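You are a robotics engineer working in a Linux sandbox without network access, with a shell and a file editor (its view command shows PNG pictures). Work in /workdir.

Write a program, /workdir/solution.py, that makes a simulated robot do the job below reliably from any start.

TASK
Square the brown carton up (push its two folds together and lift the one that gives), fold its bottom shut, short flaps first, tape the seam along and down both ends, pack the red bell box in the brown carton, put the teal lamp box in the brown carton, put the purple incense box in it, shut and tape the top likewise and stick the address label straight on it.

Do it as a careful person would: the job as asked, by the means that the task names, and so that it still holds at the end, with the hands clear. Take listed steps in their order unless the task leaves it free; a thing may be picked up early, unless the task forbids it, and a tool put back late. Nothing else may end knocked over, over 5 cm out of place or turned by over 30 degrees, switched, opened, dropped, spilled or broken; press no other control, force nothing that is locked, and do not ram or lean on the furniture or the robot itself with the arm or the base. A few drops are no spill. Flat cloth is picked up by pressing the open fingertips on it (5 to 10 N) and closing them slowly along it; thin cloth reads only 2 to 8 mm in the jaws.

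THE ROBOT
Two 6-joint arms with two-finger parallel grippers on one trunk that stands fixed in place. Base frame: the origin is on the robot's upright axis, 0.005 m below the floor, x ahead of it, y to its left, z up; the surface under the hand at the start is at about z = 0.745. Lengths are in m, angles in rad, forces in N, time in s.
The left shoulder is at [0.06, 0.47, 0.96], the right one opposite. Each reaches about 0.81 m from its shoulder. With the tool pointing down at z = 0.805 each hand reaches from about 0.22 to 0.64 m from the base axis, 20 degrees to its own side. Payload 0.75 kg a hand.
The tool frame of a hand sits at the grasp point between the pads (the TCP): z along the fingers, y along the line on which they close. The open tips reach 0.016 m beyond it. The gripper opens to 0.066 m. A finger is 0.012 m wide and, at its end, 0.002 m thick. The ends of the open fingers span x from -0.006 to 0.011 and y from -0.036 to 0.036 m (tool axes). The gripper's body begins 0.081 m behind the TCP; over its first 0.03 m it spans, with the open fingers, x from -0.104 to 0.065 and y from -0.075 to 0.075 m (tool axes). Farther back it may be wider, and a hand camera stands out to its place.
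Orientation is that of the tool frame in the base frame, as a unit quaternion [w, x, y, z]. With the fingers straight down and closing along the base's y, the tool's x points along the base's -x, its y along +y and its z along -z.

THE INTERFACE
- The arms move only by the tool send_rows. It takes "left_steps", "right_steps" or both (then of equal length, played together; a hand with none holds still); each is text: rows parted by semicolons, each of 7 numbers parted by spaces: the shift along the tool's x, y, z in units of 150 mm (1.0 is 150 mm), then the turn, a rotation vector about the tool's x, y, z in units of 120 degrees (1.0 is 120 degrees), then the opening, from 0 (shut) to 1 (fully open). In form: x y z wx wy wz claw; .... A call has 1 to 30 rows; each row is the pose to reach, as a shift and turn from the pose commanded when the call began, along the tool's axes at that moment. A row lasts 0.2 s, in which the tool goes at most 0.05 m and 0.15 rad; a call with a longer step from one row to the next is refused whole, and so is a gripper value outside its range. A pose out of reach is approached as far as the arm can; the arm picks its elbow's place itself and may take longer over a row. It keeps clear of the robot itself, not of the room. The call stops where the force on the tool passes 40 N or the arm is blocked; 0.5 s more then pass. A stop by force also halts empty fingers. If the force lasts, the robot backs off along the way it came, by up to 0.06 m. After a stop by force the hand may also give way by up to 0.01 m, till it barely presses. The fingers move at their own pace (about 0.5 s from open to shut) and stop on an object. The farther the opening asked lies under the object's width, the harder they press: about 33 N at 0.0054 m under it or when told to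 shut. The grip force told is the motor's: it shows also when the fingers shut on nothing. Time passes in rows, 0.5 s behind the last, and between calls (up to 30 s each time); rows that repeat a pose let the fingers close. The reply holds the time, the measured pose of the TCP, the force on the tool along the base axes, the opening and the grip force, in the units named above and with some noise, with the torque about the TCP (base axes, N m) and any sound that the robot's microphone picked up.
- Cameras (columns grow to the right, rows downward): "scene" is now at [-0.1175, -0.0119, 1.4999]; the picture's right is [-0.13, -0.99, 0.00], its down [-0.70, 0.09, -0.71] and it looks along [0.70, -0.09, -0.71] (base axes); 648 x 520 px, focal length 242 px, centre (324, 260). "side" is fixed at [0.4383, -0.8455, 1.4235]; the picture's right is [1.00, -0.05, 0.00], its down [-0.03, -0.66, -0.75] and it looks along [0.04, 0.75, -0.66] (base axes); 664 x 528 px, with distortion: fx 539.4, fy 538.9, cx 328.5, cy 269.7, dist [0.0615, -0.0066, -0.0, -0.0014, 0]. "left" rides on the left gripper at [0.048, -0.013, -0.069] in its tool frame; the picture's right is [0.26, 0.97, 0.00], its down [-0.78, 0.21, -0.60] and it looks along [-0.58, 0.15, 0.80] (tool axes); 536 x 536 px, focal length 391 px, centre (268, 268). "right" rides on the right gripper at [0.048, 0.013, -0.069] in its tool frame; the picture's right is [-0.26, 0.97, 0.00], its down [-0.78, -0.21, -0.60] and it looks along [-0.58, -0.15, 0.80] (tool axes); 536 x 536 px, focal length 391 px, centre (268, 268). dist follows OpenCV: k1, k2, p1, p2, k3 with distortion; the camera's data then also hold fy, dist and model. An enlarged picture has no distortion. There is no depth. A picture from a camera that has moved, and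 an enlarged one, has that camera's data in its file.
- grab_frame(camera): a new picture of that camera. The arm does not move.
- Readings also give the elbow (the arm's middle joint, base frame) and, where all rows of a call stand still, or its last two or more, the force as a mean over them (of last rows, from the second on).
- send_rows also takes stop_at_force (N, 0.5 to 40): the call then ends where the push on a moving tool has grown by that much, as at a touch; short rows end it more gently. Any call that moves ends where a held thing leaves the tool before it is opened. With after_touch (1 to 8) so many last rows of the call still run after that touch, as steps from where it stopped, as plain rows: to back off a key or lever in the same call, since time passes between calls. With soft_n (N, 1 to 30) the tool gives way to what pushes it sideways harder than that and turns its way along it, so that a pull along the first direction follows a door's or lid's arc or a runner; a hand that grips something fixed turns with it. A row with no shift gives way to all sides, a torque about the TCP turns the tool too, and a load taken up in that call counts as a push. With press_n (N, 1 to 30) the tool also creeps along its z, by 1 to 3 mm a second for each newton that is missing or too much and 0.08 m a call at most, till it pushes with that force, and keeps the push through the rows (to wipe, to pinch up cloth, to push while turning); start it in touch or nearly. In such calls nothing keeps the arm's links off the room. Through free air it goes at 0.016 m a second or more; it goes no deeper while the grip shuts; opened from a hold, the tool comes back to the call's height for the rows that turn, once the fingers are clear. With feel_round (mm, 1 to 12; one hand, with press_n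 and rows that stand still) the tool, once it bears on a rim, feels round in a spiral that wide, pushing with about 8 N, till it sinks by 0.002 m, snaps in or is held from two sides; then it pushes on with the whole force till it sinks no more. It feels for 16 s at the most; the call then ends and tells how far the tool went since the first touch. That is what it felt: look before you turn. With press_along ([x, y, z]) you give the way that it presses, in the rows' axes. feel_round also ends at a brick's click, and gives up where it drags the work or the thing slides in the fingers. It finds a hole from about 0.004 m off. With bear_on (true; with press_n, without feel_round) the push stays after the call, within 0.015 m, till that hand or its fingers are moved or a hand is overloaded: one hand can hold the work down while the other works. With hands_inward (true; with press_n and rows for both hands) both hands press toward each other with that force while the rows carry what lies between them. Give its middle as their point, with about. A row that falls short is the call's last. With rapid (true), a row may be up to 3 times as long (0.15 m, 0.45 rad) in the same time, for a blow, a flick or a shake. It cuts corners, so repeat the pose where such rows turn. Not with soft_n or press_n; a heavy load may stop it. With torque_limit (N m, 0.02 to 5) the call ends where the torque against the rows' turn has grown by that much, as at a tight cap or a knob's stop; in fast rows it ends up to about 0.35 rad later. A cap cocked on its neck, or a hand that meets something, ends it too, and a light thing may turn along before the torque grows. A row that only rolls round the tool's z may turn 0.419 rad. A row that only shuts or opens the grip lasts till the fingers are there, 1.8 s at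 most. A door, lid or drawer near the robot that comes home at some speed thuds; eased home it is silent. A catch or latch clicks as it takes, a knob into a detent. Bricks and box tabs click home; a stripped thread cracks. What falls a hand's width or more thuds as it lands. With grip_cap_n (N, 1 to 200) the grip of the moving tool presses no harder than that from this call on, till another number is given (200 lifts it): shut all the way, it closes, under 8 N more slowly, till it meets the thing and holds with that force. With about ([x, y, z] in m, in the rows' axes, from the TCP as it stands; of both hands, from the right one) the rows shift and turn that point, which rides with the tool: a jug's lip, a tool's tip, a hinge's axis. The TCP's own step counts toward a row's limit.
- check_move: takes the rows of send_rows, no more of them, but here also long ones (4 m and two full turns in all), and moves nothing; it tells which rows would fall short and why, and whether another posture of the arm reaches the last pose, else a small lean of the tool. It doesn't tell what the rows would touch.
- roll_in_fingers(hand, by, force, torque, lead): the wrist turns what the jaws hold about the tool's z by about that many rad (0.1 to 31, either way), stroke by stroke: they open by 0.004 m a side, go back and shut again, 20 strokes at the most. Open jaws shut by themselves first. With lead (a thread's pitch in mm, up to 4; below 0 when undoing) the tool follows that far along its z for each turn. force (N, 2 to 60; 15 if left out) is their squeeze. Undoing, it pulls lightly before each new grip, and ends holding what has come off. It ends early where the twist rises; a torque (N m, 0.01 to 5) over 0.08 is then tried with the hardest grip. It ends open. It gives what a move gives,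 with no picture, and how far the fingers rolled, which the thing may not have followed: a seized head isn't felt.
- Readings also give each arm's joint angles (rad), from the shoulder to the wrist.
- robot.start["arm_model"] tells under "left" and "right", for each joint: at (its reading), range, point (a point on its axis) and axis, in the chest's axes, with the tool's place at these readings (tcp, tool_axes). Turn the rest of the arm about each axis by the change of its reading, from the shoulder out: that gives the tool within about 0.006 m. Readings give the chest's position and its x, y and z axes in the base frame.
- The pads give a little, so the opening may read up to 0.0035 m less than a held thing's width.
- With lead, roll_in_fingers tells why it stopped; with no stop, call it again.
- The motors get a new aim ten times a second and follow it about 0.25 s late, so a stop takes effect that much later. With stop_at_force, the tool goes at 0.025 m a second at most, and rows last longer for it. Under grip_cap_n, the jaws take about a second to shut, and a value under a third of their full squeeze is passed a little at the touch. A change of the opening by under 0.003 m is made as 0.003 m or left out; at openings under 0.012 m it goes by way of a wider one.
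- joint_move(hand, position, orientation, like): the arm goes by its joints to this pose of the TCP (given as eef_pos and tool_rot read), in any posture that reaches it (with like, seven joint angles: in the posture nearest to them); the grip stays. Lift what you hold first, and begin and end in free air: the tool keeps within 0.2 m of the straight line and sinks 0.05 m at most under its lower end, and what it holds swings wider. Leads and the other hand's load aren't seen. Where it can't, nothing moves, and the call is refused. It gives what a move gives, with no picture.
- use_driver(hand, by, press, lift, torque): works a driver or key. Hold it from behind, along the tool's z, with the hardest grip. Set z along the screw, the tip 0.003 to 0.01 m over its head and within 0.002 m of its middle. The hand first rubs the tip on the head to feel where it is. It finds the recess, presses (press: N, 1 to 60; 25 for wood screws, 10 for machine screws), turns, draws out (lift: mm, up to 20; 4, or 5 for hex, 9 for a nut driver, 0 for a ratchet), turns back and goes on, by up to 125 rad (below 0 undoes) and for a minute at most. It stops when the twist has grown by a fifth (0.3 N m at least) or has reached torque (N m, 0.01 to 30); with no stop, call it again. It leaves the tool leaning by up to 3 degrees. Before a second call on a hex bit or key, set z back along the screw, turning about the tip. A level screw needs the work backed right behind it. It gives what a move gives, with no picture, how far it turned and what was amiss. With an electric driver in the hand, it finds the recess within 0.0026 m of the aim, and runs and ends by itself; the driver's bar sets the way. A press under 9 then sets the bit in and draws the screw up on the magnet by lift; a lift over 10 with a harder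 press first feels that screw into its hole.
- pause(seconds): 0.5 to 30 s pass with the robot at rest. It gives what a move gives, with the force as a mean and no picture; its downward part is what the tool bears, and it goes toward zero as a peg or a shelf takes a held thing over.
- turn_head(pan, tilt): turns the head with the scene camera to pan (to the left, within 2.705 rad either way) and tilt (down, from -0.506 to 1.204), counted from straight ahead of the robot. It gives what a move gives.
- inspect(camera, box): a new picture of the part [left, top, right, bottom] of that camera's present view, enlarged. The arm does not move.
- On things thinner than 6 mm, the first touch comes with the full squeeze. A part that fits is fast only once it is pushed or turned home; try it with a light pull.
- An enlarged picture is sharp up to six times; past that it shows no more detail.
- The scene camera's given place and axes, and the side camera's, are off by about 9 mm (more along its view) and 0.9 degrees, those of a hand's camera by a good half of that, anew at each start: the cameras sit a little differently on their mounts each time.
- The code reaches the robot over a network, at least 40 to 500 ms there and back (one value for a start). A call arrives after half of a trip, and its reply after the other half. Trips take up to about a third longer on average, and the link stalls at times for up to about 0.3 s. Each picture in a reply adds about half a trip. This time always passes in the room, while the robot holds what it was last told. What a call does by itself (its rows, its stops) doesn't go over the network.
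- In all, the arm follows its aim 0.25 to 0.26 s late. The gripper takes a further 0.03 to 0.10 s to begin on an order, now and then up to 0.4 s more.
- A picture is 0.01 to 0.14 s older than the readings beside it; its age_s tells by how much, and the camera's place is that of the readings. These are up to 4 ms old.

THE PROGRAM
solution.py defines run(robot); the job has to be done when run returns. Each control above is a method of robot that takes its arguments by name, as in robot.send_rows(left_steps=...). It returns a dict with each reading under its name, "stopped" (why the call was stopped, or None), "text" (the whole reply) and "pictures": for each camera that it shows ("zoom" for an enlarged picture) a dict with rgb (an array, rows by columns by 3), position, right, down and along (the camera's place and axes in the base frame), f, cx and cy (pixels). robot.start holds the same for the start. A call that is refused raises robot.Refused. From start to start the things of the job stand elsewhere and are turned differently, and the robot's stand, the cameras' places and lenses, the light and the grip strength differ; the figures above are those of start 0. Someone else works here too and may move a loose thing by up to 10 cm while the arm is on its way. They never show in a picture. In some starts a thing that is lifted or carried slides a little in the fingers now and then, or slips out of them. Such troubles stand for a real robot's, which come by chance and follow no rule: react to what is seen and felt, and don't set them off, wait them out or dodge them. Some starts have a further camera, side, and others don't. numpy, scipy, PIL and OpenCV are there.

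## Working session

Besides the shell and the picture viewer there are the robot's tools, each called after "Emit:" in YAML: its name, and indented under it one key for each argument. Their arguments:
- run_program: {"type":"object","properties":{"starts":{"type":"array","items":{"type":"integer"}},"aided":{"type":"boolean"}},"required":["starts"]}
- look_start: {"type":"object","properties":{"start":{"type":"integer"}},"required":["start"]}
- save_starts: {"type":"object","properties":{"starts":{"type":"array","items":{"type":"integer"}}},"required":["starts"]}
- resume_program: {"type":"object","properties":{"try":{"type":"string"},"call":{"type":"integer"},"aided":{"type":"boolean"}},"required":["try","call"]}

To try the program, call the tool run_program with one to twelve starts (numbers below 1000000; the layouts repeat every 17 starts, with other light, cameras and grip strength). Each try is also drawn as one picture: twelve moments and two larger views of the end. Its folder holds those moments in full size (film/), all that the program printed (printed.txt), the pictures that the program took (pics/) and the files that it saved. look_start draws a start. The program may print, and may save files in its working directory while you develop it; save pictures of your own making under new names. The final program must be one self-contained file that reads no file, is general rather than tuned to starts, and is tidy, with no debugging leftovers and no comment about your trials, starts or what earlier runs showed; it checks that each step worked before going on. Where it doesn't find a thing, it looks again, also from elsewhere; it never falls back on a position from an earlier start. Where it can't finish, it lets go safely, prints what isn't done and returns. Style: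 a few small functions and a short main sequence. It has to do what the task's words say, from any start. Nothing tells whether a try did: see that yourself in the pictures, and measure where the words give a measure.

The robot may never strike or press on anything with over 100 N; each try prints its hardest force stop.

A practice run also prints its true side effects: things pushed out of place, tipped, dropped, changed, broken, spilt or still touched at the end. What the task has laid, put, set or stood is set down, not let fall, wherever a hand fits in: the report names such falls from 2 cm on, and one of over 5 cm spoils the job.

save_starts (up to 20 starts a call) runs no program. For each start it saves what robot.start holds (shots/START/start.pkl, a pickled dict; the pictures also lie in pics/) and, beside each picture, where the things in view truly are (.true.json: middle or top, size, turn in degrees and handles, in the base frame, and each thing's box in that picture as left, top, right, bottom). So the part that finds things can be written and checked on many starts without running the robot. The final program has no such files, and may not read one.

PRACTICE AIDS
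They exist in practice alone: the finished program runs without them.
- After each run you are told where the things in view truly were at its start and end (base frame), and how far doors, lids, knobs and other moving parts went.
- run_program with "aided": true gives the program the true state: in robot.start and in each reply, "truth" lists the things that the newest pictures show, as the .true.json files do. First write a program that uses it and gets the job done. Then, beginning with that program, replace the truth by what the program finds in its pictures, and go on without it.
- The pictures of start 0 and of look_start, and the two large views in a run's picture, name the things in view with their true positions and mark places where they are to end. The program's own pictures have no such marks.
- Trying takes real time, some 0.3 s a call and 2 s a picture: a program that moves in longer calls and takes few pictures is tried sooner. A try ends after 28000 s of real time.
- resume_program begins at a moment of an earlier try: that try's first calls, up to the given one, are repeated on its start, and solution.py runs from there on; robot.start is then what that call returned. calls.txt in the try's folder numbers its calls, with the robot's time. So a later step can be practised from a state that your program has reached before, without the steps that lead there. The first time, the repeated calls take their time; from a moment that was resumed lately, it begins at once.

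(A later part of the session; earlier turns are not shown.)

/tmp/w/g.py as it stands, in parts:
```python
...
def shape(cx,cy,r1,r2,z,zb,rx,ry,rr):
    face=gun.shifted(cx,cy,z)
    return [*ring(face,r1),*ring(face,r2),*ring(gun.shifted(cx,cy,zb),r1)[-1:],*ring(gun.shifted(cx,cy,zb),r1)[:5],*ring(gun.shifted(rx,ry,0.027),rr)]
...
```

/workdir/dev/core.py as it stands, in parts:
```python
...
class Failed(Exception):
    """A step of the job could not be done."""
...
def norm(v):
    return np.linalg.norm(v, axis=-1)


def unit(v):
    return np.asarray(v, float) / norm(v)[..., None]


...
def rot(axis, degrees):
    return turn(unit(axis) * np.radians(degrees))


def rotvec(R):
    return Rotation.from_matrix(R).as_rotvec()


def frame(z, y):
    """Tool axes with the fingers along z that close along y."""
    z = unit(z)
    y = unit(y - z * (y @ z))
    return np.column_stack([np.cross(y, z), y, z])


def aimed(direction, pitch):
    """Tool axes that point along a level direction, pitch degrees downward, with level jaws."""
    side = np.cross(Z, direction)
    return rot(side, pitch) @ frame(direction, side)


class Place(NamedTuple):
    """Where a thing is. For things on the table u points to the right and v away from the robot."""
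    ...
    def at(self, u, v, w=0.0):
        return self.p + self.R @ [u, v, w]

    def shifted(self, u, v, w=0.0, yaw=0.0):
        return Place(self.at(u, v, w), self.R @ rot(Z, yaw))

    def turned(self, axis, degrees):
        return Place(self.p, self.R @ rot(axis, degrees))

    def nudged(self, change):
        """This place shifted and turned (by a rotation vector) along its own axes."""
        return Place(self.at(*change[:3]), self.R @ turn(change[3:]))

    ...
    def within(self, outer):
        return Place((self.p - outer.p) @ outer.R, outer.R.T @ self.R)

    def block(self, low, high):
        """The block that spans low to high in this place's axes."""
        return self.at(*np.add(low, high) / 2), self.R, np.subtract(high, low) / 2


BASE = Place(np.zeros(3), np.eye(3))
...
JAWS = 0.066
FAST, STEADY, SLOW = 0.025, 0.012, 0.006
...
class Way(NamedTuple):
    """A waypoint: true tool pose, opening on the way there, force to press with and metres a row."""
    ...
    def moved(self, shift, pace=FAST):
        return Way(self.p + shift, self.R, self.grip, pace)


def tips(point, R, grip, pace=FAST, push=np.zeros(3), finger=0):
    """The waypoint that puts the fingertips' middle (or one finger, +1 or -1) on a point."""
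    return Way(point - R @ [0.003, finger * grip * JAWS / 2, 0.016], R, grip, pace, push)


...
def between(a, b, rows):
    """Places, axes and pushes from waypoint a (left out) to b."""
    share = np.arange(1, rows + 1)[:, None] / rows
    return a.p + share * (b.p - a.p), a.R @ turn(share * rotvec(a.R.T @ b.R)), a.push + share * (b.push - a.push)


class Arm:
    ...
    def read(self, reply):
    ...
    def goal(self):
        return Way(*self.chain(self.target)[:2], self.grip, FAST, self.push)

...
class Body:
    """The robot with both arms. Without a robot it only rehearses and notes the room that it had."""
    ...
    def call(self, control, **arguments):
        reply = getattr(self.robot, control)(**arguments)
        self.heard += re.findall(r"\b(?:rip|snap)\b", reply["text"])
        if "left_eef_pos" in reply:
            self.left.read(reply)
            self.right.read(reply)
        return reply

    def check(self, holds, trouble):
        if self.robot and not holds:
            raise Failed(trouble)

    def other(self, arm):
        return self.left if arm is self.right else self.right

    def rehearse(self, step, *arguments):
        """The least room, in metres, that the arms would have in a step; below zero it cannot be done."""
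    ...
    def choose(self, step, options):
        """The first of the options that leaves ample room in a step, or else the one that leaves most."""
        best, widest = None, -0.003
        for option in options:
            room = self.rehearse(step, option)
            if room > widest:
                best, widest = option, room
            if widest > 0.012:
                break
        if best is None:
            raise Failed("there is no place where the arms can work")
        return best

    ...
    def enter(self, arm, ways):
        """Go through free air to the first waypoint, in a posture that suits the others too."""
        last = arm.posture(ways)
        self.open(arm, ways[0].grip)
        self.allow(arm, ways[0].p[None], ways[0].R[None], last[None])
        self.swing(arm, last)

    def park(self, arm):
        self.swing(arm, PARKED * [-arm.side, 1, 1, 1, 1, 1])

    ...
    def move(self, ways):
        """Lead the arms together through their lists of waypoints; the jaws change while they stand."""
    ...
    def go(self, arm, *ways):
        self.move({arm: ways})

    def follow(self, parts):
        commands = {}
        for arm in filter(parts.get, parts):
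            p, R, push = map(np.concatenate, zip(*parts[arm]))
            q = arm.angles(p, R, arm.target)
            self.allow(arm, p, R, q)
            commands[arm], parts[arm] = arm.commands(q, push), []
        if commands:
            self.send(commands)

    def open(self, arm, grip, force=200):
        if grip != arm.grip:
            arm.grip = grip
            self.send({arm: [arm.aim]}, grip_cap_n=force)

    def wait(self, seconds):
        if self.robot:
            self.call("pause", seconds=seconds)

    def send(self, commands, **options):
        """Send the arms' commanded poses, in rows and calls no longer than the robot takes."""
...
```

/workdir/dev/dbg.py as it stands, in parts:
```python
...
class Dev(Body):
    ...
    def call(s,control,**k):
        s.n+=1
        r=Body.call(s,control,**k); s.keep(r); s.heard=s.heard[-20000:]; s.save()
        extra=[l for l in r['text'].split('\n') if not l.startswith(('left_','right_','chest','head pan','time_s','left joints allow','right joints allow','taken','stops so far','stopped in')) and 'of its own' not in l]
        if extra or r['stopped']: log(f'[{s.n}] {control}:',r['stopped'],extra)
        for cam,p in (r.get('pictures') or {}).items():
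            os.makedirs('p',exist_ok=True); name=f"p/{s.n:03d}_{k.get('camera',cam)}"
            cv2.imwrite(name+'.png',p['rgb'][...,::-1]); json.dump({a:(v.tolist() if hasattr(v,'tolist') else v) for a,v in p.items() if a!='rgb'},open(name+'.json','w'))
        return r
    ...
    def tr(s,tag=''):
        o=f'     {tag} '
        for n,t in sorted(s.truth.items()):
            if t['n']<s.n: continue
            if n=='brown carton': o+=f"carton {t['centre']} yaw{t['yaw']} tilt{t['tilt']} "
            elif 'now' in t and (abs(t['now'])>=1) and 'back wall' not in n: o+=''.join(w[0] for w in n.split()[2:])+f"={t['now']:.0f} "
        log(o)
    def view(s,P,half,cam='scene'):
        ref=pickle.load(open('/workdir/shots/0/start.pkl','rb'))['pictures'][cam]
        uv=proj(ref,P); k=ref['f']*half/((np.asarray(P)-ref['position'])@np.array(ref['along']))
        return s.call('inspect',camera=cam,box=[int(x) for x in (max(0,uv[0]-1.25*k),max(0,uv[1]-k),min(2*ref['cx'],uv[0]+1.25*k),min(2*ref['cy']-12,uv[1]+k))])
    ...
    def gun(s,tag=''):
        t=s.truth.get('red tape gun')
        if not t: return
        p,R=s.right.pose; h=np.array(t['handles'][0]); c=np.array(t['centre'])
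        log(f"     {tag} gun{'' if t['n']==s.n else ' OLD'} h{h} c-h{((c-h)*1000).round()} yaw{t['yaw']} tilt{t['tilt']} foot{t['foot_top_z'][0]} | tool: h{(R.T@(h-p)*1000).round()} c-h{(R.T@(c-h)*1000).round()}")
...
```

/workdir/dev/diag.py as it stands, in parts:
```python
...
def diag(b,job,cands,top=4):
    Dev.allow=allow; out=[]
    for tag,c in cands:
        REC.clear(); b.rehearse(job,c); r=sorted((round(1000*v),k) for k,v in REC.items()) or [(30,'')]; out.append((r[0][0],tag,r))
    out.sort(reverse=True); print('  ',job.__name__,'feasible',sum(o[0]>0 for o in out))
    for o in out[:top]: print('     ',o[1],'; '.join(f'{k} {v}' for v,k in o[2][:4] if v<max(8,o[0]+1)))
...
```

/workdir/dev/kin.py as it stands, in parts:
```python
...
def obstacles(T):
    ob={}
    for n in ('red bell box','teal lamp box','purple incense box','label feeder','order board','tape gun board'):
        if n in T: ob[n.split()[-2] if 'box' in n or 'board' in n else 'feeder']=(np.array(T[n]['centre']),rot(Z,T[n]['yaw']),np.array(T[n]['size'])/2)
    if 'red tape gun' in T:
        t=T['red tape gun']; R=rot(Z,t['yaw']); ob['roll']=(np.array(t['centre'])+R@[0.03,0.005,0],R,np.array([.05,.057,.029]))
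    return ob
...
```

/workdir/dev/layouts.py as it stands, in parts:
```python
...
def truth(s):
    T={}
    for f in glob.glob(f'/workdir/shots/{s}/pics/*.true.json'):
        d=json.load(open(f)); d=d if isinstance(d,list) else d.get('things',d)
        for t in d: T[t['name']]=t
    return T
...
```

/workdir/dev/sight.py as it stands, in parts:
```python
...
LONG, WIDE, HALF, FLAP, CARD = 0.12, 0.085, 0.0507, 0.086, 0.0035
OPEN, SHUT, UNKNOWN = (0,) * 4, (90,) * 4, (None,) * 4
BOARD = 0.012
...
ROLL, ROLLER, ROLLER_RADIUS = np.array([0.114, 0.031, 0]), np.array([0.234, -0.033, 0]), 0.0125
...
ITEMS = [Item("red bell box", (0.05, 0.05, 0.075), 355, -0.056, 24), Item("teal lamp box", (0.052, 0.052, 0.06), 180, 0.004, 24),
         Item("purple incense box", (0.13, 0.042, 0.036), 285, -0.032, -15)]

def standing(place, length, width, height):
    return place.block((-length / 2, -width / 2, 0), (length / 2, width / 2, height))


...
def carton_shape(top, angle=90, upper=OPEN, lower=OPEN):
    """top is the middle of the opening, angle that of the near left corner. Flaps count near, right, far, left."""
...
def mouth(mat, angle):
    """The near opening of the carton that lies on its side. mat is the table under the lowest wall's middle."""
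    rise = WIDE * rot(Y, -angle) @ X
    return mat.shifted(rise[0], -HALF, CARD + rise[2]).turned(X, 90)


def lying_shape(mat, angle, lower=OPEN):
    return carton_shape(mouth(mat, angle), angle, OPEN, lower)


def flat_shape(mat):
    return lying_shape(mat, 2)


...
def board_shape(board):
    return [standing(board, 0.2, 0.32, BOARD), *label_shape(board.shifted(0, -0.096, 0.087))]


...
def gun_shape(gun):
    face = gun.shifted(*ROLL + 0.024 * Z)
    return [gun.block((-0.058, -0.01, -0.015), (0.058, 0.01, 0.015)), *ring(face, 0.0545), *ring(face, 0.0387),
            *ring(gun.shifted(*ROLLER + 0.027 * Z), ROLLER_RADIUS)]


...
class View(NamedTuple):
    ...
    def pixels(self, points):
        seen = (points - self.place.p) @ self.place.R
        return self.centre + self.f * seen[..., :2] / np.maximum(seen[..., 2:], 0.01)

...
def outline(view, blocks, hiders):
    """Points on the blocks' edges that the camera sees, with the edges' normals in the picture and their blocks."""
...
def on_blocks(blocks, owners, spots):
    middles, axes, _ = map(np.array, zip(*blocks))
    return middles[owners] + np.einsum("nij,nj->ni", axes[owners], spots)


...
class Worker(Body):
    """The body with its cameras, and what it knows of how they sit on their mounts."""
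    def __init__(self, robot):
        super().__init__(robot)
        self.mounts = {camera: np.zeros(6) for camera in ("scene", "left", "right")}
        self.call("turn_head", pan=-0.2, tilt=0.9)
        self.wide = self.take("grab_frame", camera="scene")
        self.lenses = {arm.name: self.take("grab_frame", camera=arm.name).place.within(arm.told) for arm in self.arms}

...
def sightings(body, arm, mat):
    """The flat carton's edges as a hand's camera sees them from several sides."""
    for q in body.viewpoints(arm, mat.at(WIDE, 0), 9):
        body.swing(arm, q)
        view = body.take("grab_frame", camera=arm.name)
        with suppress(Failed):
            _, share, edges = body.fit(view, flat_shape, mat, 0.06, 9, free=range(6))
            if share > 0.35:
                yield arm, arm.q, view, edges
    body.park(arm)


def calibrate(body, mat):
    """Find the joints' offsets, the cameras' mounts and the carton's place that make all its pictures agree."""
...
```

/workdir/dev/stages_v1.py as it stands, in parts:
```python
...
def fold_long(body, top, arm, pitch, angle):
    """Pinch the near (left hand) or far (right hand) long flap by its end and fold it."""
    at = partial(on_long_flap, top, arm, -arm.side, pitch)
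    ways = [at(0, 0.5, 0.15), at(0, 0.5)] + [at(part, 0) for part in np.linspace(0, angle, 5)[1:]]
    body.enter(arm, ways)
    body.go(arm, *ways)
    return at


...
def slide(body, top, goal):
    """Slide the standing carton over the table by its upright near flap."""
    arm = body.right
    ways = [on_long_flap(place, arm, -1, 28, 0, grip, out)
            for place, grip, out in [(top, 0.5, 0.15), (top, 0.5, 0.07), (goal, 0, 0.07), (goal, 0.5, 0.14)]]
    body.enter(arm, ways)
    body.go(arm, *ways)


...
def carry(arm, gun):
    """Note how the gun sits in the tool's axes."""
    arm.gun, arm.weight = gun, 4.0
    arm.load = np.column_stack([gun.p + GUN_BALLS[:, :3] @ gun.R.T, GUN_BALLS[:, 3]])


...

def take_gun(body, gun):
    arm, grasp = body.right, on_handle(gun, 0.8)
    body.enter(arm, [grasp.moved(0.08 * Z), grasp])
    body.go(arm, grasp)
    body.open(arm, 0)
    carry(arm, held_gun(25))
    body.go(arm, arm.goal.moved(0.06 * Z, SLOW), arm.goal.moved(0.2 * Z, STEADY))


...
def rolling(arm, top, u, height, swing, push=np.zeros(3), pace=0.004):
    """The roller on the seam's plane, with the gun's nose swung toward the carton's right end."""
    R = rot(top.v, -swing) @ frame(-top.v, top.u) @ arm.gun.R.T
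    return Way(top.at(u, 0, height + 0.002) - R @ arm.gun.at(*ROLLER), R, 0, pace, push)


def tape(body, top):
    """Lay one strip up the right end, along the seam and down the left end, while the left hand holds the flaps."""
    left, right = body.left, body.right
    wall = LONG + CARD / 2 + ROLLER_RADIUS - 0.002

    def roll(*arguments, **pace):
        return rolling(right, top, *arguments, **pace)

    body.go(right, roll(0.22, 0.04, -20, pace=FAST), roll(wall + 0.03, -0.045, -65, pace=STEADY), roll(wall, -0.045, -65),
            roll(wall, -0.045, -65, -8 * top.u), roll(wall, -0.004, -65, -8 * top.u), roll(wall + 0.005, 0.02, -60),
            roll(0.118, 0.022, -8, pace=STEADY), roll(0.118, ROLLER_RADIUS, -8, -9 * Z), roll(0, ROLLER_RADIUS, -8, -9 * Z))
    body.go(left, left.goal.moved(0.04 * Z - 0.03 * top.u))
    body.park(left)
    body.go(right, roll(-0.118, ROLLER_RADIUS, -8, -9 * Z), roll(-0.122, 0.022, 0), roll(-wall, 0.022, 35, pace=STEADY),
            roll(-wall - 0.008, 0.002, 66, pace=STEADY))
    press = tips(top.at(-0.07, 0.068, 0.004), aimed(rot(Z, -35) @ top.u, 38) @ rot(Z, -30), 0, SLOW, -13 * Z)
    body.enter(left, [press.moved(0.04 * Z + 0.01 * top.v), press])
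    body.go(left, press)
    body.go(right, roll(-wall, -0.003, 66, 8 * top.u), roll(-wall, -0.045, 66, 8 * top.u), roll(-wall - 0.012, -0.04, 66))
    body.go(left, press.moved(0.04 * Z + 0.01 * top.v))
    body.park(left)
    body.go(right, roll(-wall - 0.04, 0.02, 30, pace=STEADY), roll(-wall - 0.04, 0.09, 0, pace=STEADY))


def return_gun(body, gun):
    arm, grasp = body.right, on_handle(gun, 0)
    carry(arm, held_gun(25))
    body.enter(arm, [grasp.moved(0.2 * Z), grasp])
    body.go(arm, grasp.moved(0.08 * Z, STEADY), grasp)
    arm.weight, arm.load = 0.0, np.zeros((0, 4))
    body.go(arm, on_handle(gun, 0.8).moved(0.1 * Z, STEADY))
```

```bash
cd /workdir && cat > dev/stages.py <<'E'
from sight import *

# ---------------------------------------------------------------- the table

def find_item(body, item, guess, reach=0.11, yaw=45):
    """An item's place and height."""
    heights = [(height,) for height in dict.fromkeys(item.size[::-1]) if height < 0.1]
    return body.find(item.name, partial(item_shape, item), guess, reach, yaw, heights, item.hue)


def find_flat(body, guess):
    return body.find("flat carton", flat_shape, guess, 0.11, 30)


def find_gun(body, guess):
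    return body.find("tape gun", gun_shape, guess, 0.11, 30)


def find_lying(body, guess, angles):
    body.mat, body.angle = body.find("lying carton", partial(lying_shape, lower=body.lower), guess, 0.05, 12,
                                     [(angle,) for angle in angles])
    body.work = lying_shape(body.mat, body.angle, body.lower)


def find_standing(body, guess, upper, angles=(90,)):
    body.top, body.angle = body.find("standing carton", partial(carton_shape, upper=upper, lower=body.lower), guess, 0.03, 9,
                                     [(angle,) for angle in angles])
    body.work = carton_shape(body.top, body.angle, upper, body.lower)
    return body.top


def approach(body, find, found, hover):
    """Bring the hands over a thing, and again if it has been moved meanwhile."""
    for _ in range(4):
        hover(*found)
        before, found = found[0], find(found[0])
        if norm(found[0].p - before.p) < 0.008 and norm(found[0].u - before.u) < 0.1:
            return found
    raise Failed("a thing does not stay where it is")


def survey(body):
    """Find the things on the table, and calibrate the arms and cameras on the flat carton."""
    body.blocks["table"] = BASE.block((0.2, -1, 0), (1.2, 1, 0.86))
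    for arm in body.arms:
        body.park(arm)
    lamp, _ = find_item(body, ITEMS[1], Place(np.array([0.5, 0.05, 0.745 + BOARD]), rot(Z, -90)), 0.25)
    board, = body.find("order board", board_shape, lamp.shifted(-0.05, -0.044, -BOARD), 0.05, 12)
    mat, = find_flat(body, board.shifted(0.275, -0.035))
    body.blocks["beyond"] = board.block((0.1, 0.36, 0), (0.7, 0.6, 0.35))
    body.mat, body.lower = calibrate(body, mat), OPEN
    board, = body.find("order board", board_shape, Place(np.r_[board.p[:2], body.mat.p[2]], board.R), 0.05, 3)
    body.gun, = find_gun(body, board.shifted(body.mat.within(board).p[0] + 0.43, -0.11, BOARD + 0.029, 90))
    body.board, body.work = board, flat_shape(body.mat)
    body.blocks.update(table=board.block((-0.5, -0.2, -0.5), (1, 0.6, 0)), board=board_shape(board)[0],
                       feeder=board.block((-0.06, -0.155, 0), (0.06, -0.011, 0.087)),
                       items=board.block((-0.076, 0.018, 0), (0.076, 0.15, 0.087)), gun=gun_block(body.gun))


def gun_block(gun):
    return gun.block((-0.06, -0.045, -0.04), (0.247, 0.085, 0.029))


def has_room(body, place, length=2 * END, width=2 * SIDE):
    """Whether a thing would stand on the table between the two boards."""
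    u, v, _ = np.array([place.shifted(a * length, b * width).within(body.board).p for a in (-0.5, 0.5) for b in (-0.5, 0.5)]).T
    return u.min() > 0.108 and u.max() < body.gun.within(body.board).p[0] - 0.112 and v.min() > -0.21


def spots(body, height):
    """Places for the standing carton's opening, from next to the order board outward."""
    for u, v, yaw in sorted(itertools.product((0.27, 0.29, 0.31, 0.33, 0.35), (-0.07, -0.05, -0.03, 0, 0.03), range(0, 55, 6)),
                            key=lambda spot: abs(spot[0] - 0.29) + abs(spot[1] + 0.03) + abs(spot[2] - 24) / 1000):
        if has_room(body, body.board.shifted(u, v, 0, yaw)):
            yield body.board.shifted(u, v, height, yaw)


# ---------------------------------------------------------------- squaring and turning the carton

def at_folds(mat, angle, shift, lean, force, gap=0.0):
    """The left hand's rear finger as a stop at the low fold, the right one's at the fold that gives."""
    low = mat.at(shift - LONG - 0.003, 0, 0.001)
    slid = max(0, 0.036 - 0.057 / np.tan(np.radians(angle))) if force else 0.085 * (angle > 45)
    span = (2 * LONG + 0.006 + slid) * mat.u + rot(mat.v, -angle) @ mat.u * 2 * WIDE - min(0.012, angle / 2000) * Z
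    down = frame(-Z, -mat.u)
    return (tips(low - gap * mat.u, rot(mat.v, -lean) @ down, 1, 0.004, -3 * Z * (not gap), finger=1),
            tips(low + span + gap * mat.u, rot(mat.v, 25) @ down, 1, 0.004, -force * unit(span), finger=-1))


def square(body):
    """Push the folds together and lead the one that gives up and over, since the card springs half way back."""
    def hover(mat):
        for arm, way in zip(body.arms, at_folds(mat, 2, 0, 15, 0, 0.012)):
            body.enter(arm, [way.moved(0.04 * Z), way])

    mat, = approach(body, partial(find_flat, body), [body.mat], hover)
    opening = [(2, 0, 15, 0, 0.012), (2, 0, 15, 4), (3, 0, 17, 16), (7, 0, 20, 22), (12, 0.008, 22, 16), (18, 0.018, 27, 13),
               (25, 0.03, 35, 11), (35, 0.05, 44, 9), (45, 0.07, 53, 7)] + [(angle, 0.085, 60, 5) for angle in range(55, 140, 10)]
    body.together(at_folds(mat, *row) for row in opening)
    body.wait(8)
    body.go(body.right, *[at_folds(mat, angle, 0.085, 60, 0, 0.004)[1] for angle in range(135, 55, -10)])
    body.together([(body.left.goal.moved(0.1 * Z - 0.02 * mat.u, STEADY), body.right.goal.moved(0.08 * Z + 0.04 * mat.u))])
    body.park(body.left)
    find_lying(body, mat.shifted(0.165, 0), (78, 60, 66, 72, 84, 90))
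    body.check(body.angle > 55, "the carton has fallen shut again")


def stand_up(body, plan):
    """Pinch the lying carton's upper wall over its flap, and stand the carton on its far end."""
    (goal, sidle), arm, lying = plan, body.right, mouth(body.mat, body.angle)

    def on_wall(top, grip):
        return tips(top.at(0, WIDE * np.sin(np.radians(body.angle)) + CARD / 2, -0.009), frame(-top.R[:, 2], -top.v), grip, SLOW)

    grasp, held, stood = on_wall(lying, 1), on_wall(lying, 0), on_wall(goal, 0)
    R = rot(Z, -sidle) @ grasp.R
    lifted, over = held.moved(0.04 * Z, SLOW), stood.moved(0.04 * Z, STEADY)
    middle = Way(*[part[0] for part in between(lifted, over, 2)[:2]], 0).moved(0.07 * Z, STEADY)
    ways = [Way(grasp.p - 0.12 * R[:, 2] + 0.012 * Z, R, 1), Way(grasp.p - 0.03 * R[:, 2], R, 1, STEADY), grasp, lifted, middle,
            over, stood, Way(stood.p + 0.115 * Z - 0.01 * goal.v, rot(goal.u, 10) @ stood.R, 0.6, STEADY)]
    body.enter(arm, ways)
    body.go(arm, *ways)
    body.work = carton_shape(goal, body.angle, OPEN, body.lower)
    body.park(arm)
    find_standing(body, goal, OPEN, body.angle + np.array([0, -6, 6, 12]))


def stand_at(body, goal):
    stand_up(body, body.choose(stand_up, [(goal, sidle) for sidle in (15, 0, 25, 35, -15)]))


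def shear(body, spot, peak=150):
    """Pull the long flaps past each other and back, so that the standing carton rests square at a spot."""
    def on_flaps(top, angle, grip, height=0.0):
        far = WIDE * rot(Z, angle) @ X + [-0.07, CARD / 2, 0]
        return [tips(top.at(*arm.side * far[:2], FLAP - 0.022 + height), aimed(arm.side * top.u, 48), grip, SLOW) for arm in body.arms]

    def skewed(angles):
        return [on_flaps(spot.shifted(-WIDE * np.cos(np.radians(angle)), 0), angle, 0) for angle in angles]

    there = [on_flaps(body.top, body.angle, 0.5, 0.045), on_flaps(body.top, body.angle, 0.5), *skewed(np.linspace(90, peak, 7))]
    for arm, ways in zip(body.arms, zip(*there)):
        body.enter(arm, list(ways))
    body.together(there)
    body.wait(10)
    body.together([*skewed(np.linspace(peak, 90, 7)), on_flaps(spot, 90, 0.4, 0.05)])
    find_standing(body, spot, OPEN, (90, 84, 96))


def set_square(body):
    """Stand the opened carton bottom up where both hands can work on it, with square corners."""
    def work_at(double, spot):
        stand_at(double, spot.shifted(0.02, 0.005))
        shear(double, spot)
        seal(double)

    spot = body.choose(work_at, spots(body, 2 * HALF + FLAP))
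    stand_at(body, spot.shifted(0.02, 0.005))
    for attempt in range(3):
        shear(body, spot, np.clip(135 + 1.5 * (90 - body.angle) + 10 * attempt, 0, 155) if body.angle < 88 else 88)
        if abs(body.angle - 89.5) < 2.5:
            return
    raise Failed("the carton does not stay square")


def tip_over(body, mat):
    """Clamp the carton between its ends and lay it on its far side, so that its open end faces the robot."""
    top = body.top

    def clamp(pivot, angle, gap, force):
        return (tips(pivot.at(-END - 0.002 - gap, 0), aimed(pivot.u, 10), 0, SLOW, force * pivot.u),
                tips(pivot.at(END + 0.002 + gap, 0), rot(pivot.u, -angle) @ aimed(-pivot.u, 10), 1, SLOW, -force * pivot.u))

    first, last = top.shifted(0, -0.05, -HALF), mat.shifted(0, 0, SIDE + 0.051)
    change = last.within(first)
    ways = [clamp(first.shifted(0, 0, 0.08), 0, 0.03, 0), clamp(first, 0, 0.015, 0), clamp(first, 0, 0, 0), clamp(first, 0, 0, 12)]
    for share in np.linspace(0, 1, 7):
        pivot = first.nudged(share * np.r_[change.p, rotvec(change.R)]).shifted(0, 0, 0.015 + 0.057 * np.sin(np.pi * share))
        ways.append(clamp(pivot, 90 * share, 0, 12))
    ways += [clamp(last, 90, 0, 12), clamp(last, 90, 0.02, 0), clamp(last.shifted(0, 0, 0.1), 90, 0.03, 0)]
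    for arm, own in zip(body.arms, zip(*ways)):
        body.enter(arm, list(own))
    body.together(ways)
    body.lower, body.work = SHUT, lying_shape(mat, 90, SHUT)
    body.park(body.left)
    find_lying(body, mat, (90,))


def turn_upright(body):
    """Turn the carton over and stand it to the right of the spot where it will be shut."""
    def work_at(double, spot):
        double.top, double.lower, double.spot = spot.shifted(ASIDE, 0), SHUT, spot
        for step in (seal, stick_label):
            double.top = spot
            step(double)
        double.top = spot.shifted(ASIDE, 0)
        pack(double)

    def turn_by(body, mat):
        tip_over(body, mat)
        stand_at(body, body.spot.shifted(ASIDE, 0))

    body.spot = body.choose(work_at, (spot for spot in spots(body, 2 * HALF + CARD / 2) if has_room(body, spot.shifted(ASIDE, 0))))
    turn_by(body, body.choose(turn_by, (body.board.shifted(u, v, 0, yaw) for v, u, yaw in itertools.product(
        (0, -0.03, 0.03, 0.06), (0.32, 0.29, 0.35), (10, 0, 20)))))


# ---------------------------------------------------------------- flaps

def fold_short(body, top):
    """Push both short flaps down against each other. The left hand stays on its flap."""
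    ways = {}
    for arm in body.arms:
        inward = arm.side * top.u
        ways[arm] = [tips(top.at(-arm.side * END, 0, -0.004) + rot(arm.side * top.v, angle) @ (radius * Z - gap * inward),
                          aimed(inward, pitch), 1, SLOW)
                     for angle, radius, gap, pitch in [(0, 0.075, 0.03, 40), (0, 0.068, 0.004, 40), (20, 0.068, 0.004, 45),
                                                       (45, 0.066, 0.004, 50), (70, 0.062, 0.004, 55), (98, 0.052, 0.004, 60)]]
        body.enter(arm, ways[arm])
    body.move(ways)
    body.wait(5)
    body.go(body.left, tips(top.at(-0.078, -0.04, -0.01), aimed(top.u, 48), 0, SLOW))
    body.go(body.right, body.right.goal.moved(0.05 * Z + 0.02 * top.u, STEADY))


def overbend(body, top):
    """Squeeze the right short flap against its wall, so that it springs back no farther than level."""
    arm, astride = body.right, tips(top.at(0.1125, 0.035, -0.039), rot(top.u, 20) @ frame(-Z, -top.u), 0.8, SLOW)
    body.go(arm, astride.moved(0.1 * Z), astride)
    body.open(arm, 0.36)
    body.wait(10)
    body.go(arm, astride.moved(0.09 * Z, SLOW), astride.moved(0.13 * Z + 0.08 * top.u))


def fold_long(body, top, arm, pitch, angle):
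    """Pinch the near (left hand) or far (right hand) long flap by its end and fold it."""
    def on_flap(angle, grip, out=0.095):
        fold = rot(-arm.side * top.u, angle)
        return tips(top.at(-arm.side * out, -arm.side * SIDE) + fold @ (0.062 * Z), fold @ aimed(arm.side * top.u, pitch), grip, SLOW)

    ways = [on_flap(0, 0.5, 0.15), on_flap(0, 0.5)] + [on_flap(part, 0) for part in np.linspace(0, angle, 5)[1:]]
    body.enter(arm, ways)
    body.go(arm, *ways)
    return on_flap


def fold_flaps(body):
    """Fold the short flaps, then the long ones. In the end the open left hand presses both long flaps shut."""
    left, right, low = body.left, body.right, body.lower == SHUT
    fold_short(body, body.top)
    overbend(body, body.top)
    top = find_standing(body, body.top, (0, None, 0, None))
    on_far = fold_long(body, top, right, 38 if low else 30, 80)
    body.work = carton_shape(top, 90, (0, 90, 80, 90), body.lower)
    body.go(left, left.goal.moved(0.04 * Z - 0.06 * top.u, STEADY))
    angle = 70 if low else 78
    on_near = fold_long(body, top, left, 23 if low else 18, angle)
    body.wait(8)
    body.go(left, on_near(0.8 * angle, 0), on_near(0.58 * angle, 0), on_near(0.58 * angle, 0.5, 0.15))
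    body.work = carton_shape(top, 90, (45, 90, 80, 90), body.lower)
    ways = [tips(top.at(-0.065, v, height), aimed(top.u, 24), 1, SLOW, -force * Z)
            for v, height, force in [(-0.018, 0.09, 0), (-0.016, 0.045, 0), (0, 0.022, 0), (0, 0.006, 10)]]
    body.enter(left, ways)
    body.go(left, *ways[:3])
    body.go(right, on_far(73, 0), on_far(73, 0.25, 0.16))
    body.go(left, ways[3])
    find_standing(body, top, (90, None, 90, None))


# ---------------------------------------------------------------- tape

GUN_BALLS = np.array([[-0.045, 0, 0, 0.02], [0.02, 0, 0, 0.02], [0.17, -0.015, 0, 0.034], [0.21, -0.02, 0, 0.034]]
                     + [[*ROLL + 0.024 * rot(Z, angle) @ X, 0.034] for angle in range(0, 360, 60)])


def carry(arm, gun):
    """Note how the gun sits in the tool's axes."""
    arm.gun, arm.weight = gun, 4.0
    arm.load = np.column_stack([gun.p + GUN_BALLS[:, :3] @ gun.R.T, GUN_BALLS[:, 3]])


def held_gun(droop):
    R = rot(Y, -droop) @ np.diag([1.0, -1, -1])
    return Place(np.array([0.003, 0, 0.012]) - R @ [0.035, 0, -0.008], R)


def on_handle(gun, grip):
    return tips(gun.at(0.035, 0, -0.012), aimed(-gun.u, 90), grip, SLOW)


def take_gun(body):
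    """Take the gun by its handle and let it swing in a light grip till it hangs nose down."""
    arm = body.right
    gun, = approach(body, partial(find_gun, body), [body.gun],
                    lambda gun: body.enter(arm, [on_handle(gun, 0.8).moved(0.06 * Z), on_handle(gun, 0.8)]))
    del body.blocks["gun"]
    body.go(arm, on_handle(gun, 0.8), on_handle(gun, 0))
    carry(arm, held_gun(0))
    body.go(arm, arm.goal.moved(0.06 * Z, SLOW), arm.goal.moved(0.2 * Z, STEADY))
    carry(arm, held_gun(25))
    body.enter(arm, [tips(np.r_[body.top.at(0.25, 0)[:2], 1.15], aimed(body.top.v, -10), 0)])
    body.send({arm: [arm.aim] * 10}, grip_cap_n=8)
    body.send({arm: [arm.aim] * 5}, grip_cap_n=200)
    body.check(arm.width > 0.012, "the tape gun is not in the hand")
    side, = body.find("tape gun in the hand", lambda side: gun_shape(side.turned(X, -90)),
                      (arm.pose @ held_gun(-10)).turned(X, 90), 0.02, 12)
    carry(arm, side.turned(X, -90).within(arm.pose))


def lay_tape(body):
    """Lay one strip up the right end, along the seam and down the left end, while the left hand holds the flaps."""
    left, right, top = body.left, body.right, body.top
    wall = END + ROLLER_RADIUS

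    def roll(u, height, swing, push=np.zeros(3), pace=0.004):
        R = rot(top.v, -swing) @ frame(-top.v, top.u) @ right.gun.R.T
        return Way(top.at(u, 0, height + 0.002) - R @ right.gun.at(*ROLLER), R, 0, pace, push)

    def stretch(part, least, *ways):
        body.heard = []
        body.go(right, *ways)
        body.check(body.heard.count("rip") >= least, f"no tape was drawn along the {part}")

    stretch("right end", 2, roll(0.22, 0.04, -20, pace=FAST), roll(wall + 0.03, -0.045, -65, pace=STEADY), roll(wall, -0.045, -65),
            roll(wall, -0.045, -65, -8 * top.u), roll(wall, -0.004, -65, -8 * top.u), roll(wall + 0.005, 0.02, -60))
    stretch("seam", 4, roll(0.118, 0.022, -8, pace=STEADY), roll(0.118, ROLLER_RADIUS, -8, -9 * Z), roll(0, ROLLER_RADIUS, -8, -9 * Z))
    body.go(left, left.goal.moved(0.04 * Z - 0.03 * top.u))
    body.park(left)
    stretch("seam", 4, roll(-0.118, ROLLER_RADIUS, -8, -9 * Z), roll(-0.122, 0.022, 0), roll(-wall, 0.022, 35, pace=STEADY),
            roll(-wall - 0.008, 0.002, 66, pace=STEADY))
    press = tips(top.at(-0.07, 0.068, 0.004), aimed(rot(Z, -35) @ top.u, 38) @ rot(Z, -30), 0, SLOW, -13 * Z)
    body.enter(left, [press.moved(0.04 * Z + 0.01 * top.v), press])
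    body.go(left, press)
    stretch("left end", 2, roll(-wall, -0.003, 66, 8 * top.u), roll(-wall, -0.045, 66, 8 * top.u), roll(-wall - 0.012, -0.04, 66))
    body.go(left, press.moved(0.04 * Z + 0.01 * top.v))
    body.park(left)
    body.go(right, roll(-wall - 0.04, 0.02, 30, pace=STEADY), roll(-wall - 0.04, 0.09, 0, pace=STEADY))


def return_gun(body):
    arm, grasp = body.right, on_handle(body.gun, 0)
    body.enter(arm, [grasp.moved(0.2 * Z), grasp])
    arm.load = np.zeros((0, 4))
    body.go(arm, grasp.moved(0.08 * Z, STEADY), grasp)
    arm.weight = 0.0
    body.go(arm, on_handle(body.gun, 0.8).moved(0.1 * Z, STEADY))
    body.blocks["gun"] = gun_block(body.gun)


def seal(body):
    for step in (fold_flaps, take_gun, lay_tape, return_gun):
        step(body)
    find_standing(body, body.top, (90, None, 90, None))


# ---------------------------------------------------------------- packing

ASIDE = 0.13


def on_item(place, height, arm, grip):
    return tips(place.at(0, 0, 0.85 * height - 0.011), aimed(arm.side * place.u, 66 if arm.side < 0 else 50), grip, SLOW)


def pick(body, arm, item, guess, further):
    """Take an item and lift it a little. further gives the waypoints that follow, for an item of some height."""
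    def hover(place, height):
        grasp = on_item(place, height, arm, 1)
        body.enter(arm, [grasp.moved(0.05 * Z), grasp, *further(grasp, height)])

    find = partial(find_item, body, item)
    place, height = approach(body, find, find(guess), hover)
    body.go(arm, on_item(place, height, arm, 1))
    body.open(arm, 0, 12)
    body.check(arm.width > 0.025, f"the {item.name} is not in the hand")
    body.go(arm, *further(arm.goal, height))


def pass_on(body, item, guess, relay):
    """The left hand brings an item from the board to where the right hand reaches it."""
    def further(grasp, height):
        down = on_item(relay, height, body.left, 0)
        return [grasp.moved(0.09 * Z, STEADY), down.moved(0.1 * Z, STEADY), down, down._replace(grip=1).moved(0.06 * Z, STEADY)]

    pick(body, body.left, item, guess, further)
    body.park(body.left)


def put_in(body, item, relay):
    """The right hand sets an item down in the carton, leaning so that the item comes to stand near a long wall."""
    top, arm = body.top, body.right

    def further(grasp, height):
        bite, R = 0.85 * height - 0.011, rot(top.u, item.lean) @ aimed(-top.u, 66)
        side, over, opened = 0.104 * R[:, 2] @ top.v + 0.004 * np.sign(item.lean), FLAP + bite + 0.03, (arm.width + 0.011) / JAWS
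        down = tips(top.at(item.slot, side, bite + 0.017 - 2 * HALF), R, 0, SLOW)
        above, free = tips(top.at(item.slot, side, over), R, 0, STEADY), down._replace(grip=min(opened, 1))
        return [grasp.moved((top.p[2] + over - grasp.p[2] + 0.013) * Z, STEADY), above, down.moved(0.04 * Z, STEADY), down,
                free.moved(0.05 * Z, SLOW), free.moved(above.p - down.p, STEADY)]

    pick(body, arm, item, relay, further)


def pack(body):
    """Pack the items in their order, then push the carton to the spot where both hands can work on it."""
    del body.blocks["items"]
    relay = body.top.shifted(-0.235, 0, body.board.p[2] - body.top.p[2])
    for item in ITEMS:
        pass_on(body, item, body.board.shifted(0, 0.08, BOARD), relay)
        put_in(body, item, relay)
        body.park(body.right)
        find_standing(body, body.top, OPEN)
    ways = [tips(top.at(END + gap, 0, -0.03), aimed(-top.u, 33), 1, SLOW)
            for top, gap in [(body.top, 0.025), (body.top, 0.002), (body.spot, -0.002), (body.spot, 0.05)]]
    body.enter(body.right, ways)
    body.go(body.right, *ways)
    find_standing(body, body.spot, OPEN)


# ---------------------------------------------------------------- label

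def stick_label(body):
    """Peel the label off by its free end, lay it along the near flap and dab it down from its far end on."""
    left, right, top = body.left, body.right, body.top
    label, = body.find("address label", label_shape, body.board.shifted(0, -0.096, 0.087), 0.05, 15)
    grasp, feeder = tips(label.at(0, -0.044), aimed(label.v, 50) @ rot(Z, 90), 0.3, SLOW), body.blocks.pop("feeder")
    flap, held = top.shifted(0, -SIDE / 2, 0.002), grasp._replace(grip=0)
    ways = [grasp.moved(-0.06 * grasp.R[:, 2]), grasp]
    ways += [held.moved(up * Z + ahead * label.v, 0.004) for up, ahead in [(0.02, 0), (0.05, 0.01), (0.08, 0.025), (0.15, 0.05)]]
    ways += [tips(flap.at(u, 0, height), aimed(top.u, 40) @ rot(Z, 90), 0, SLOW)
             for u, height in [(-0.015, 0.13), (-0.015, 0.08), (-0.037, 0.045), (-0.05, 0.022)]]
    body.work = [*body.work, feeder]
    body.enter(left, ways)
    body.go(left, *ways)

    def dabs(*places):
        pressed = [tips(flap.at(u, 0), aimed(-top.u, 60), 0.5, SLOW, -8 * Z) for u in places]
        return [way for dab in pressed for way in (dab.moved(0.015 * Z, STEADY), dab, dab.moved(0.015 * Z, STEADY))]

    ways = dabs(0.048, 0.032, 0.016, 0, -0.016, -0.032, -0.048)
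    body.enter(right, [ways[0].moved(0.04 * Z), *ways])
    body.go(right, *ways[:8])
    body.open(left, 0.15)
    body.go(left, left.goal.moved(-0.03 * top.u, 0.004), left.goal.moved(0.06 * (Z - top.u)))
    body.park(left)
    body.go(right, *ways[8:], ways[-1].moved(0.05 * Z))
    body.park(right)
E
cat > dev/rec.py <<'E'
"""Record / replay robot replies, stage-wise resume (practice only)."""
import pickle,os,time,copy,traceback,glob,sys
import numpy as np
from stages import *
import sight,stages,core
np.set_printoptions(precision=4, suppress=True, linewidth=200)
def log(*a):
    with open('log.txt','a') as f: print(*a,file=f)
class Rec:
    def __init__(s,robot,n=0):
        s.robot,s.start,s.Refused,s.n,s.truth=robot,robot.start,robot.Refused,n,{}; s.f=open('replies.pkl','wb'); s.keep('start',{},s.start)
    def keep(s,name,k,r):
        if s.f: pickle.dump((name,k,r),s.f); s.f.flush()
        s.time=r.get('time_s',getattr(s,'time',0))
        for t in r.get('truth') or []: s.truth[t['name']]=dict(t,n=s.n)
    time=0
    def __getattr__(s,name):
        if name.startswith('_'): raise AttributeError(name)
        def f(**k):
            try: r=getattr(s.robot,name)(**k)
            except s.Refused as e: log(f'[{s.n}] REFUSED',name,e); raise
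            s.n+=1; s.keep(name,k,r)
            extra=[l for l in r['text'].split('\n') if not l.startswith(('left_','right_','chest','head pan','time_s','left joints allow','right joints allow','taken','stops so far','stopped in')) and 'of its own' not in l]
            if extra or r['stopped']: log(f'[{s.n}] {where()}:',r['stopped'] or '',*extra)
            if 'left_eef_pos' in r:
                with open('trace.txt','a') as g: print(s.n,round(s.time),where(),*[f"| {a[0]} F{np.round(r[a+'_wrist_force']).astype(int)} w{r[a+'_width']*1000:.0f}" for a in ('left','right')],s.parts(),file=g)
            return r
        return f
    def parts(s):
        c=s.truth.get('brown carton')
        return (f"{c['centre']} y{c['yaw']} t{c['tilt']} " if c and c['n']==s.n else '')+' '.join(''.join(w[0] for w in k.split()[2:])+f"={t['now']:.0f}" for k,t in sorted(s.truth.items()) if 'now' in t and t['n']==s.n and abs(t['now'])>1.5 and k[13:] not in('back wall','right wall'))
def where():
    return '/'.join(f'{x.name}:{x.lineno}' for x in [x for x in traceback.extract_stack() if 'stages' in x.filename and x.name[0]!='<'][-1:])
class Tape:
    Refused=KeyError
    def __init__(s,run):
        s.all=[]; f=open(f'/workdir/runs/{run}/replies.pkl','rb')
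        try:
            while 1: s.all.append(pickle.load(f))
        except EOFError: pass
        s.start=s.all[0][2]; s.i=0
    def __getattr__(s,name):
        if name.startswith('_'): raise AttributeError(name)
        def f(**k):
            pic=lambda n:n in('inspect','grab_frame')
            if pic(name):
                s.i+=1
                while not pic(s.all[s.i][0]): s.i+=1
                return s.all[s.i][2]
            while s.i+1<len(s.all) and not pic(s.all[s.i+1][0]): s.i+=1
            return next(r for n,_,r in s.all[s.i::-1] if not pic(n))
        return f
def az(P): return np.degrees(np.arctan2(P.R[1,0],P.R[0,0]))
def draw(view,blocks,hiders,name,edges=None):
    im=np.ascontiguousarray(view.rgb[...,::-1]); o,sp,n=outline(view,blocks,hiders)
    for p in view.pixels(on_blocks(blocks,o,sp)): cv2.circle(im,tuple((p*16).astype(int).tolist()),10,(255,0,0),-1,cv2.LINE_AA,4)
    os.makedirs(os.path.dirname(name),exist_ok=True); cv2.imwrite(name,im)
def instrument(R):
    rf,fd,ch=sight.refine,Worker.find,Body.choose; last={}
    def refine(view,shape,*a):
        out=rf(view,shape,*a); last['s']=last.get('s',[])+[round(float(out[1]),2)]
        if len(a[3])<6: draw(view,shape(*out[0]),a[2],f'p/{R.n:03d}.png')
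        return out
    def find(b,name,shape,guess,*a,**k):
        if not b.robot: return fd(b,name,shape,guess,*a,**k)
        last['s']=[]
        try: out=fd(b,name,shape,guess,*a,**k)
        except Failed: log(f'[{R.n}] NOT FOUND',name,last['s']); raise
        P=out[0]; d=P.within(guess); t=R.truth.get({'tape gun':'red tape gun','tape gun in the hand':'red tape gun'}.get(name,'brown carton' if 'carton' in name else name)); err=''
        if t and t['n']>=R.n-2:
            c=np.ravel(t.get('handles') or t['centre']); e=P.p-c
            if 'standing' in name:
                far=WIDE*rot(Z,out[1])@X+[0,CARD/2,0]; e=min((P.at(*s*far[:2],-HALF)-c for s in(1,-1)),key=norm)
            err=f"err{(e*1000).round().astype(int)[:3 if 'hand' in name or 'standing' in name else 2]} {(az(P)-t['yaw']+45)%90-45:.0f}"
        log(f'[{R.n}] {name}',last['s'],f'moved{(d.p*1000).round().astype(int)[:2]} {az(d):.0f}',*[round(float(x),3 if x<1 else 1) for x in out[1:]],err,R.parts().split(' t')[-1] if 'carton' in name else '')
        return out
    def choose(b,step,options):
        t=time.process_time(); o=ch(b,step,options)
        if b.robot:
            P=o if isinstance(o,Place) else None
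            log('   chose',step.__name__,(P.within(b.board).p[:2].round(2),round(az(P.within(b.board))),'az',round(az(P))) if P else o[1:] if isinstance(o,tuple) else o,'room',round(1000*b.rehearse(step,o)),f'cpu {time.process_time()-t:.0f}')
        return o
    sight.refine,Worker.find,Body.choose=refine,find,choose
STEPS=['survey','square','set_square','fold_flaps','take_gun','lay_tape','return_gun','turn_upright','pack','fold_flaps','take_gun','lay_tape','return_gun','stick_label']
def drive(robot,last=99,resume=None):
    if resume:
        k,n,state=pickle.load(open(glob.glob(f'/workdir/runs/{resume[0]}/state_*_{resume[1]}.pkl')[0],'rb')); R=Rec(robot,n); instrument(R)
        b=Worker.__new__(Worker); b.__dict__.update(state); b.robot=R
    else: k=0; R=Rec(robot); instrument(R); b=Worker(R)
    for i in range(k,min(last+1,len(STEPS))):
        pickle.dump((i,R.n,{a:v for a,v in b.__dict__.items() if a!='robot'}),open(f'state_{i}_{R.n}.pkl','wb'))
        log(f'== {i} {STEPS[i]} call {R.n} t={R.time:.0f}')
        try: getattr(stages,STEPS[i])(b)
        except Exception as e:
            log('FAILED',repr(e),' < '.join(f'{x.name}:{x.lineno}' for x in traceback.extract_tb(e.__traceback__)[::-1] if 'rec.py' not in x.filename),R.parts()); break
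        if i==0: log('  ',*[np.degrees(a.offsets).round(1) for a in b.arms])
    else: pickle.dump((i+1,R.n,{a:v for a,v in b.__dict__.items() if a!='robot'}),open(f'state_{i+1}_{R.n}.pkl','wb')); log(f'== end call {R.n} t={R.time:.0f}')
    return b
E
cat > solution.py <<'E'
import sys; sys.path.insert(0,'/workdir/dev')
from rec import *
def run(robot): drive(robot,0)
E
python3 - <<'E'
s=open('/workdir/dev/core.py').read()
s=s.replace('''    def follow(self, parts):''','''    def together(self, pairs):
        self.move(dict(zip(self.arms, zip(*pairs))))

    def follow(self, parts):''')
s=s.replace('''        if best is None:
            raise Failed("there is no place where the arms can work")''','''        if best is None:
            self.room = -1
            raise Failed("there is no place where the arms can work")''')
open('/workdir/dev/core.py','w').write(s)
s=open('/workdir/dev/sight.py').read()
s=s.replace('''OPEN, SHUT, UNKNOWN = (0,) * 4, (90,) * 4, (None,) * 4''','''END, SIDE = LONG + CARD / 2, WIDE + CARD / 2
OPEN, SHUT = (0,) * 4, (90,) * 4''')
open('/workdir/dev/sight.py','w').write(s)
s=open('/workdir/dev/stages.py').read()
s=s.replace('''    body.blocks["gun"] = gun_block(body.gun)


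def seal(body):
    for step in (fold_flaps, take_gun, lay_tape, return_gun):
        step(body)
    find_standing(body, body.top, (90, None, 90, None))
''','''    body.blocks["gun"] = gun_block(body.gun)
    find_standing(body, body.top, (90, None, 90, None))


def seal(body):
    for step in (fold_flaps, take_gun, lay_tape, return_gun):
        step(body)
''')
open('/workdir/dev/stages.py','w').write(s)
E
cat > /tmp/w/t.py <<'E'
import sys; sys.path.insert(0,'/workdir/dev'); sys.path.insert(0,'/workdir')
from rec import *
T=Tape('068_start0'); A=T.all
pics=[a for a in A if a[0] in('inspect','grab_frame')]
hand=lambda c:('grab_frame',{},dict(pics[0][2],pictures={c:T.start['pictures'][c]}))
print([ (i,a[0]) for i,a in enumerate(A[:13])])
T.all=[A[0],pics[0],hand('left'),hand('right')]+A[1:8]+[A[9],A[9],A[10],A[10]]+A[11:]
drive(T,0)
E
cd /tmp/w && rm -rf p log.txt && time python3 t.py; cat log.txt
```

```text
[(0, 'start'), (1, 'joint_move'), (2, 'send_rows'), (3, 'joint_move'), (4, 'joint_move'), (5, 'send_rows'), (6, 'joint_move'), (7, 'turn_head'), (8, 'grab_frame'), (9, 'inspect'), (10, 'inspect'), (11, 'grab_frame'), (12, 'send_rows')]
== 0 survey call 4 t=0
[11] teal lamp box [0.56] moved[-32 -60] 8 0.06 err[-5 -8] -0 
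[12] order board [0.9] moved[2 1] -0  
[13] flat carton [0.73] moved[-9 16] 0 err[ -4 -10] -0 0 
FAILED Failed('a thing is hidden from the camera') __init__:148 < calibrate:321 < survey:51 [0.411, -0.132, 0.747] y-82.0 t0 lw=2
real	0m23.103s
user	0m24.046s
sys	0m0.370s
```

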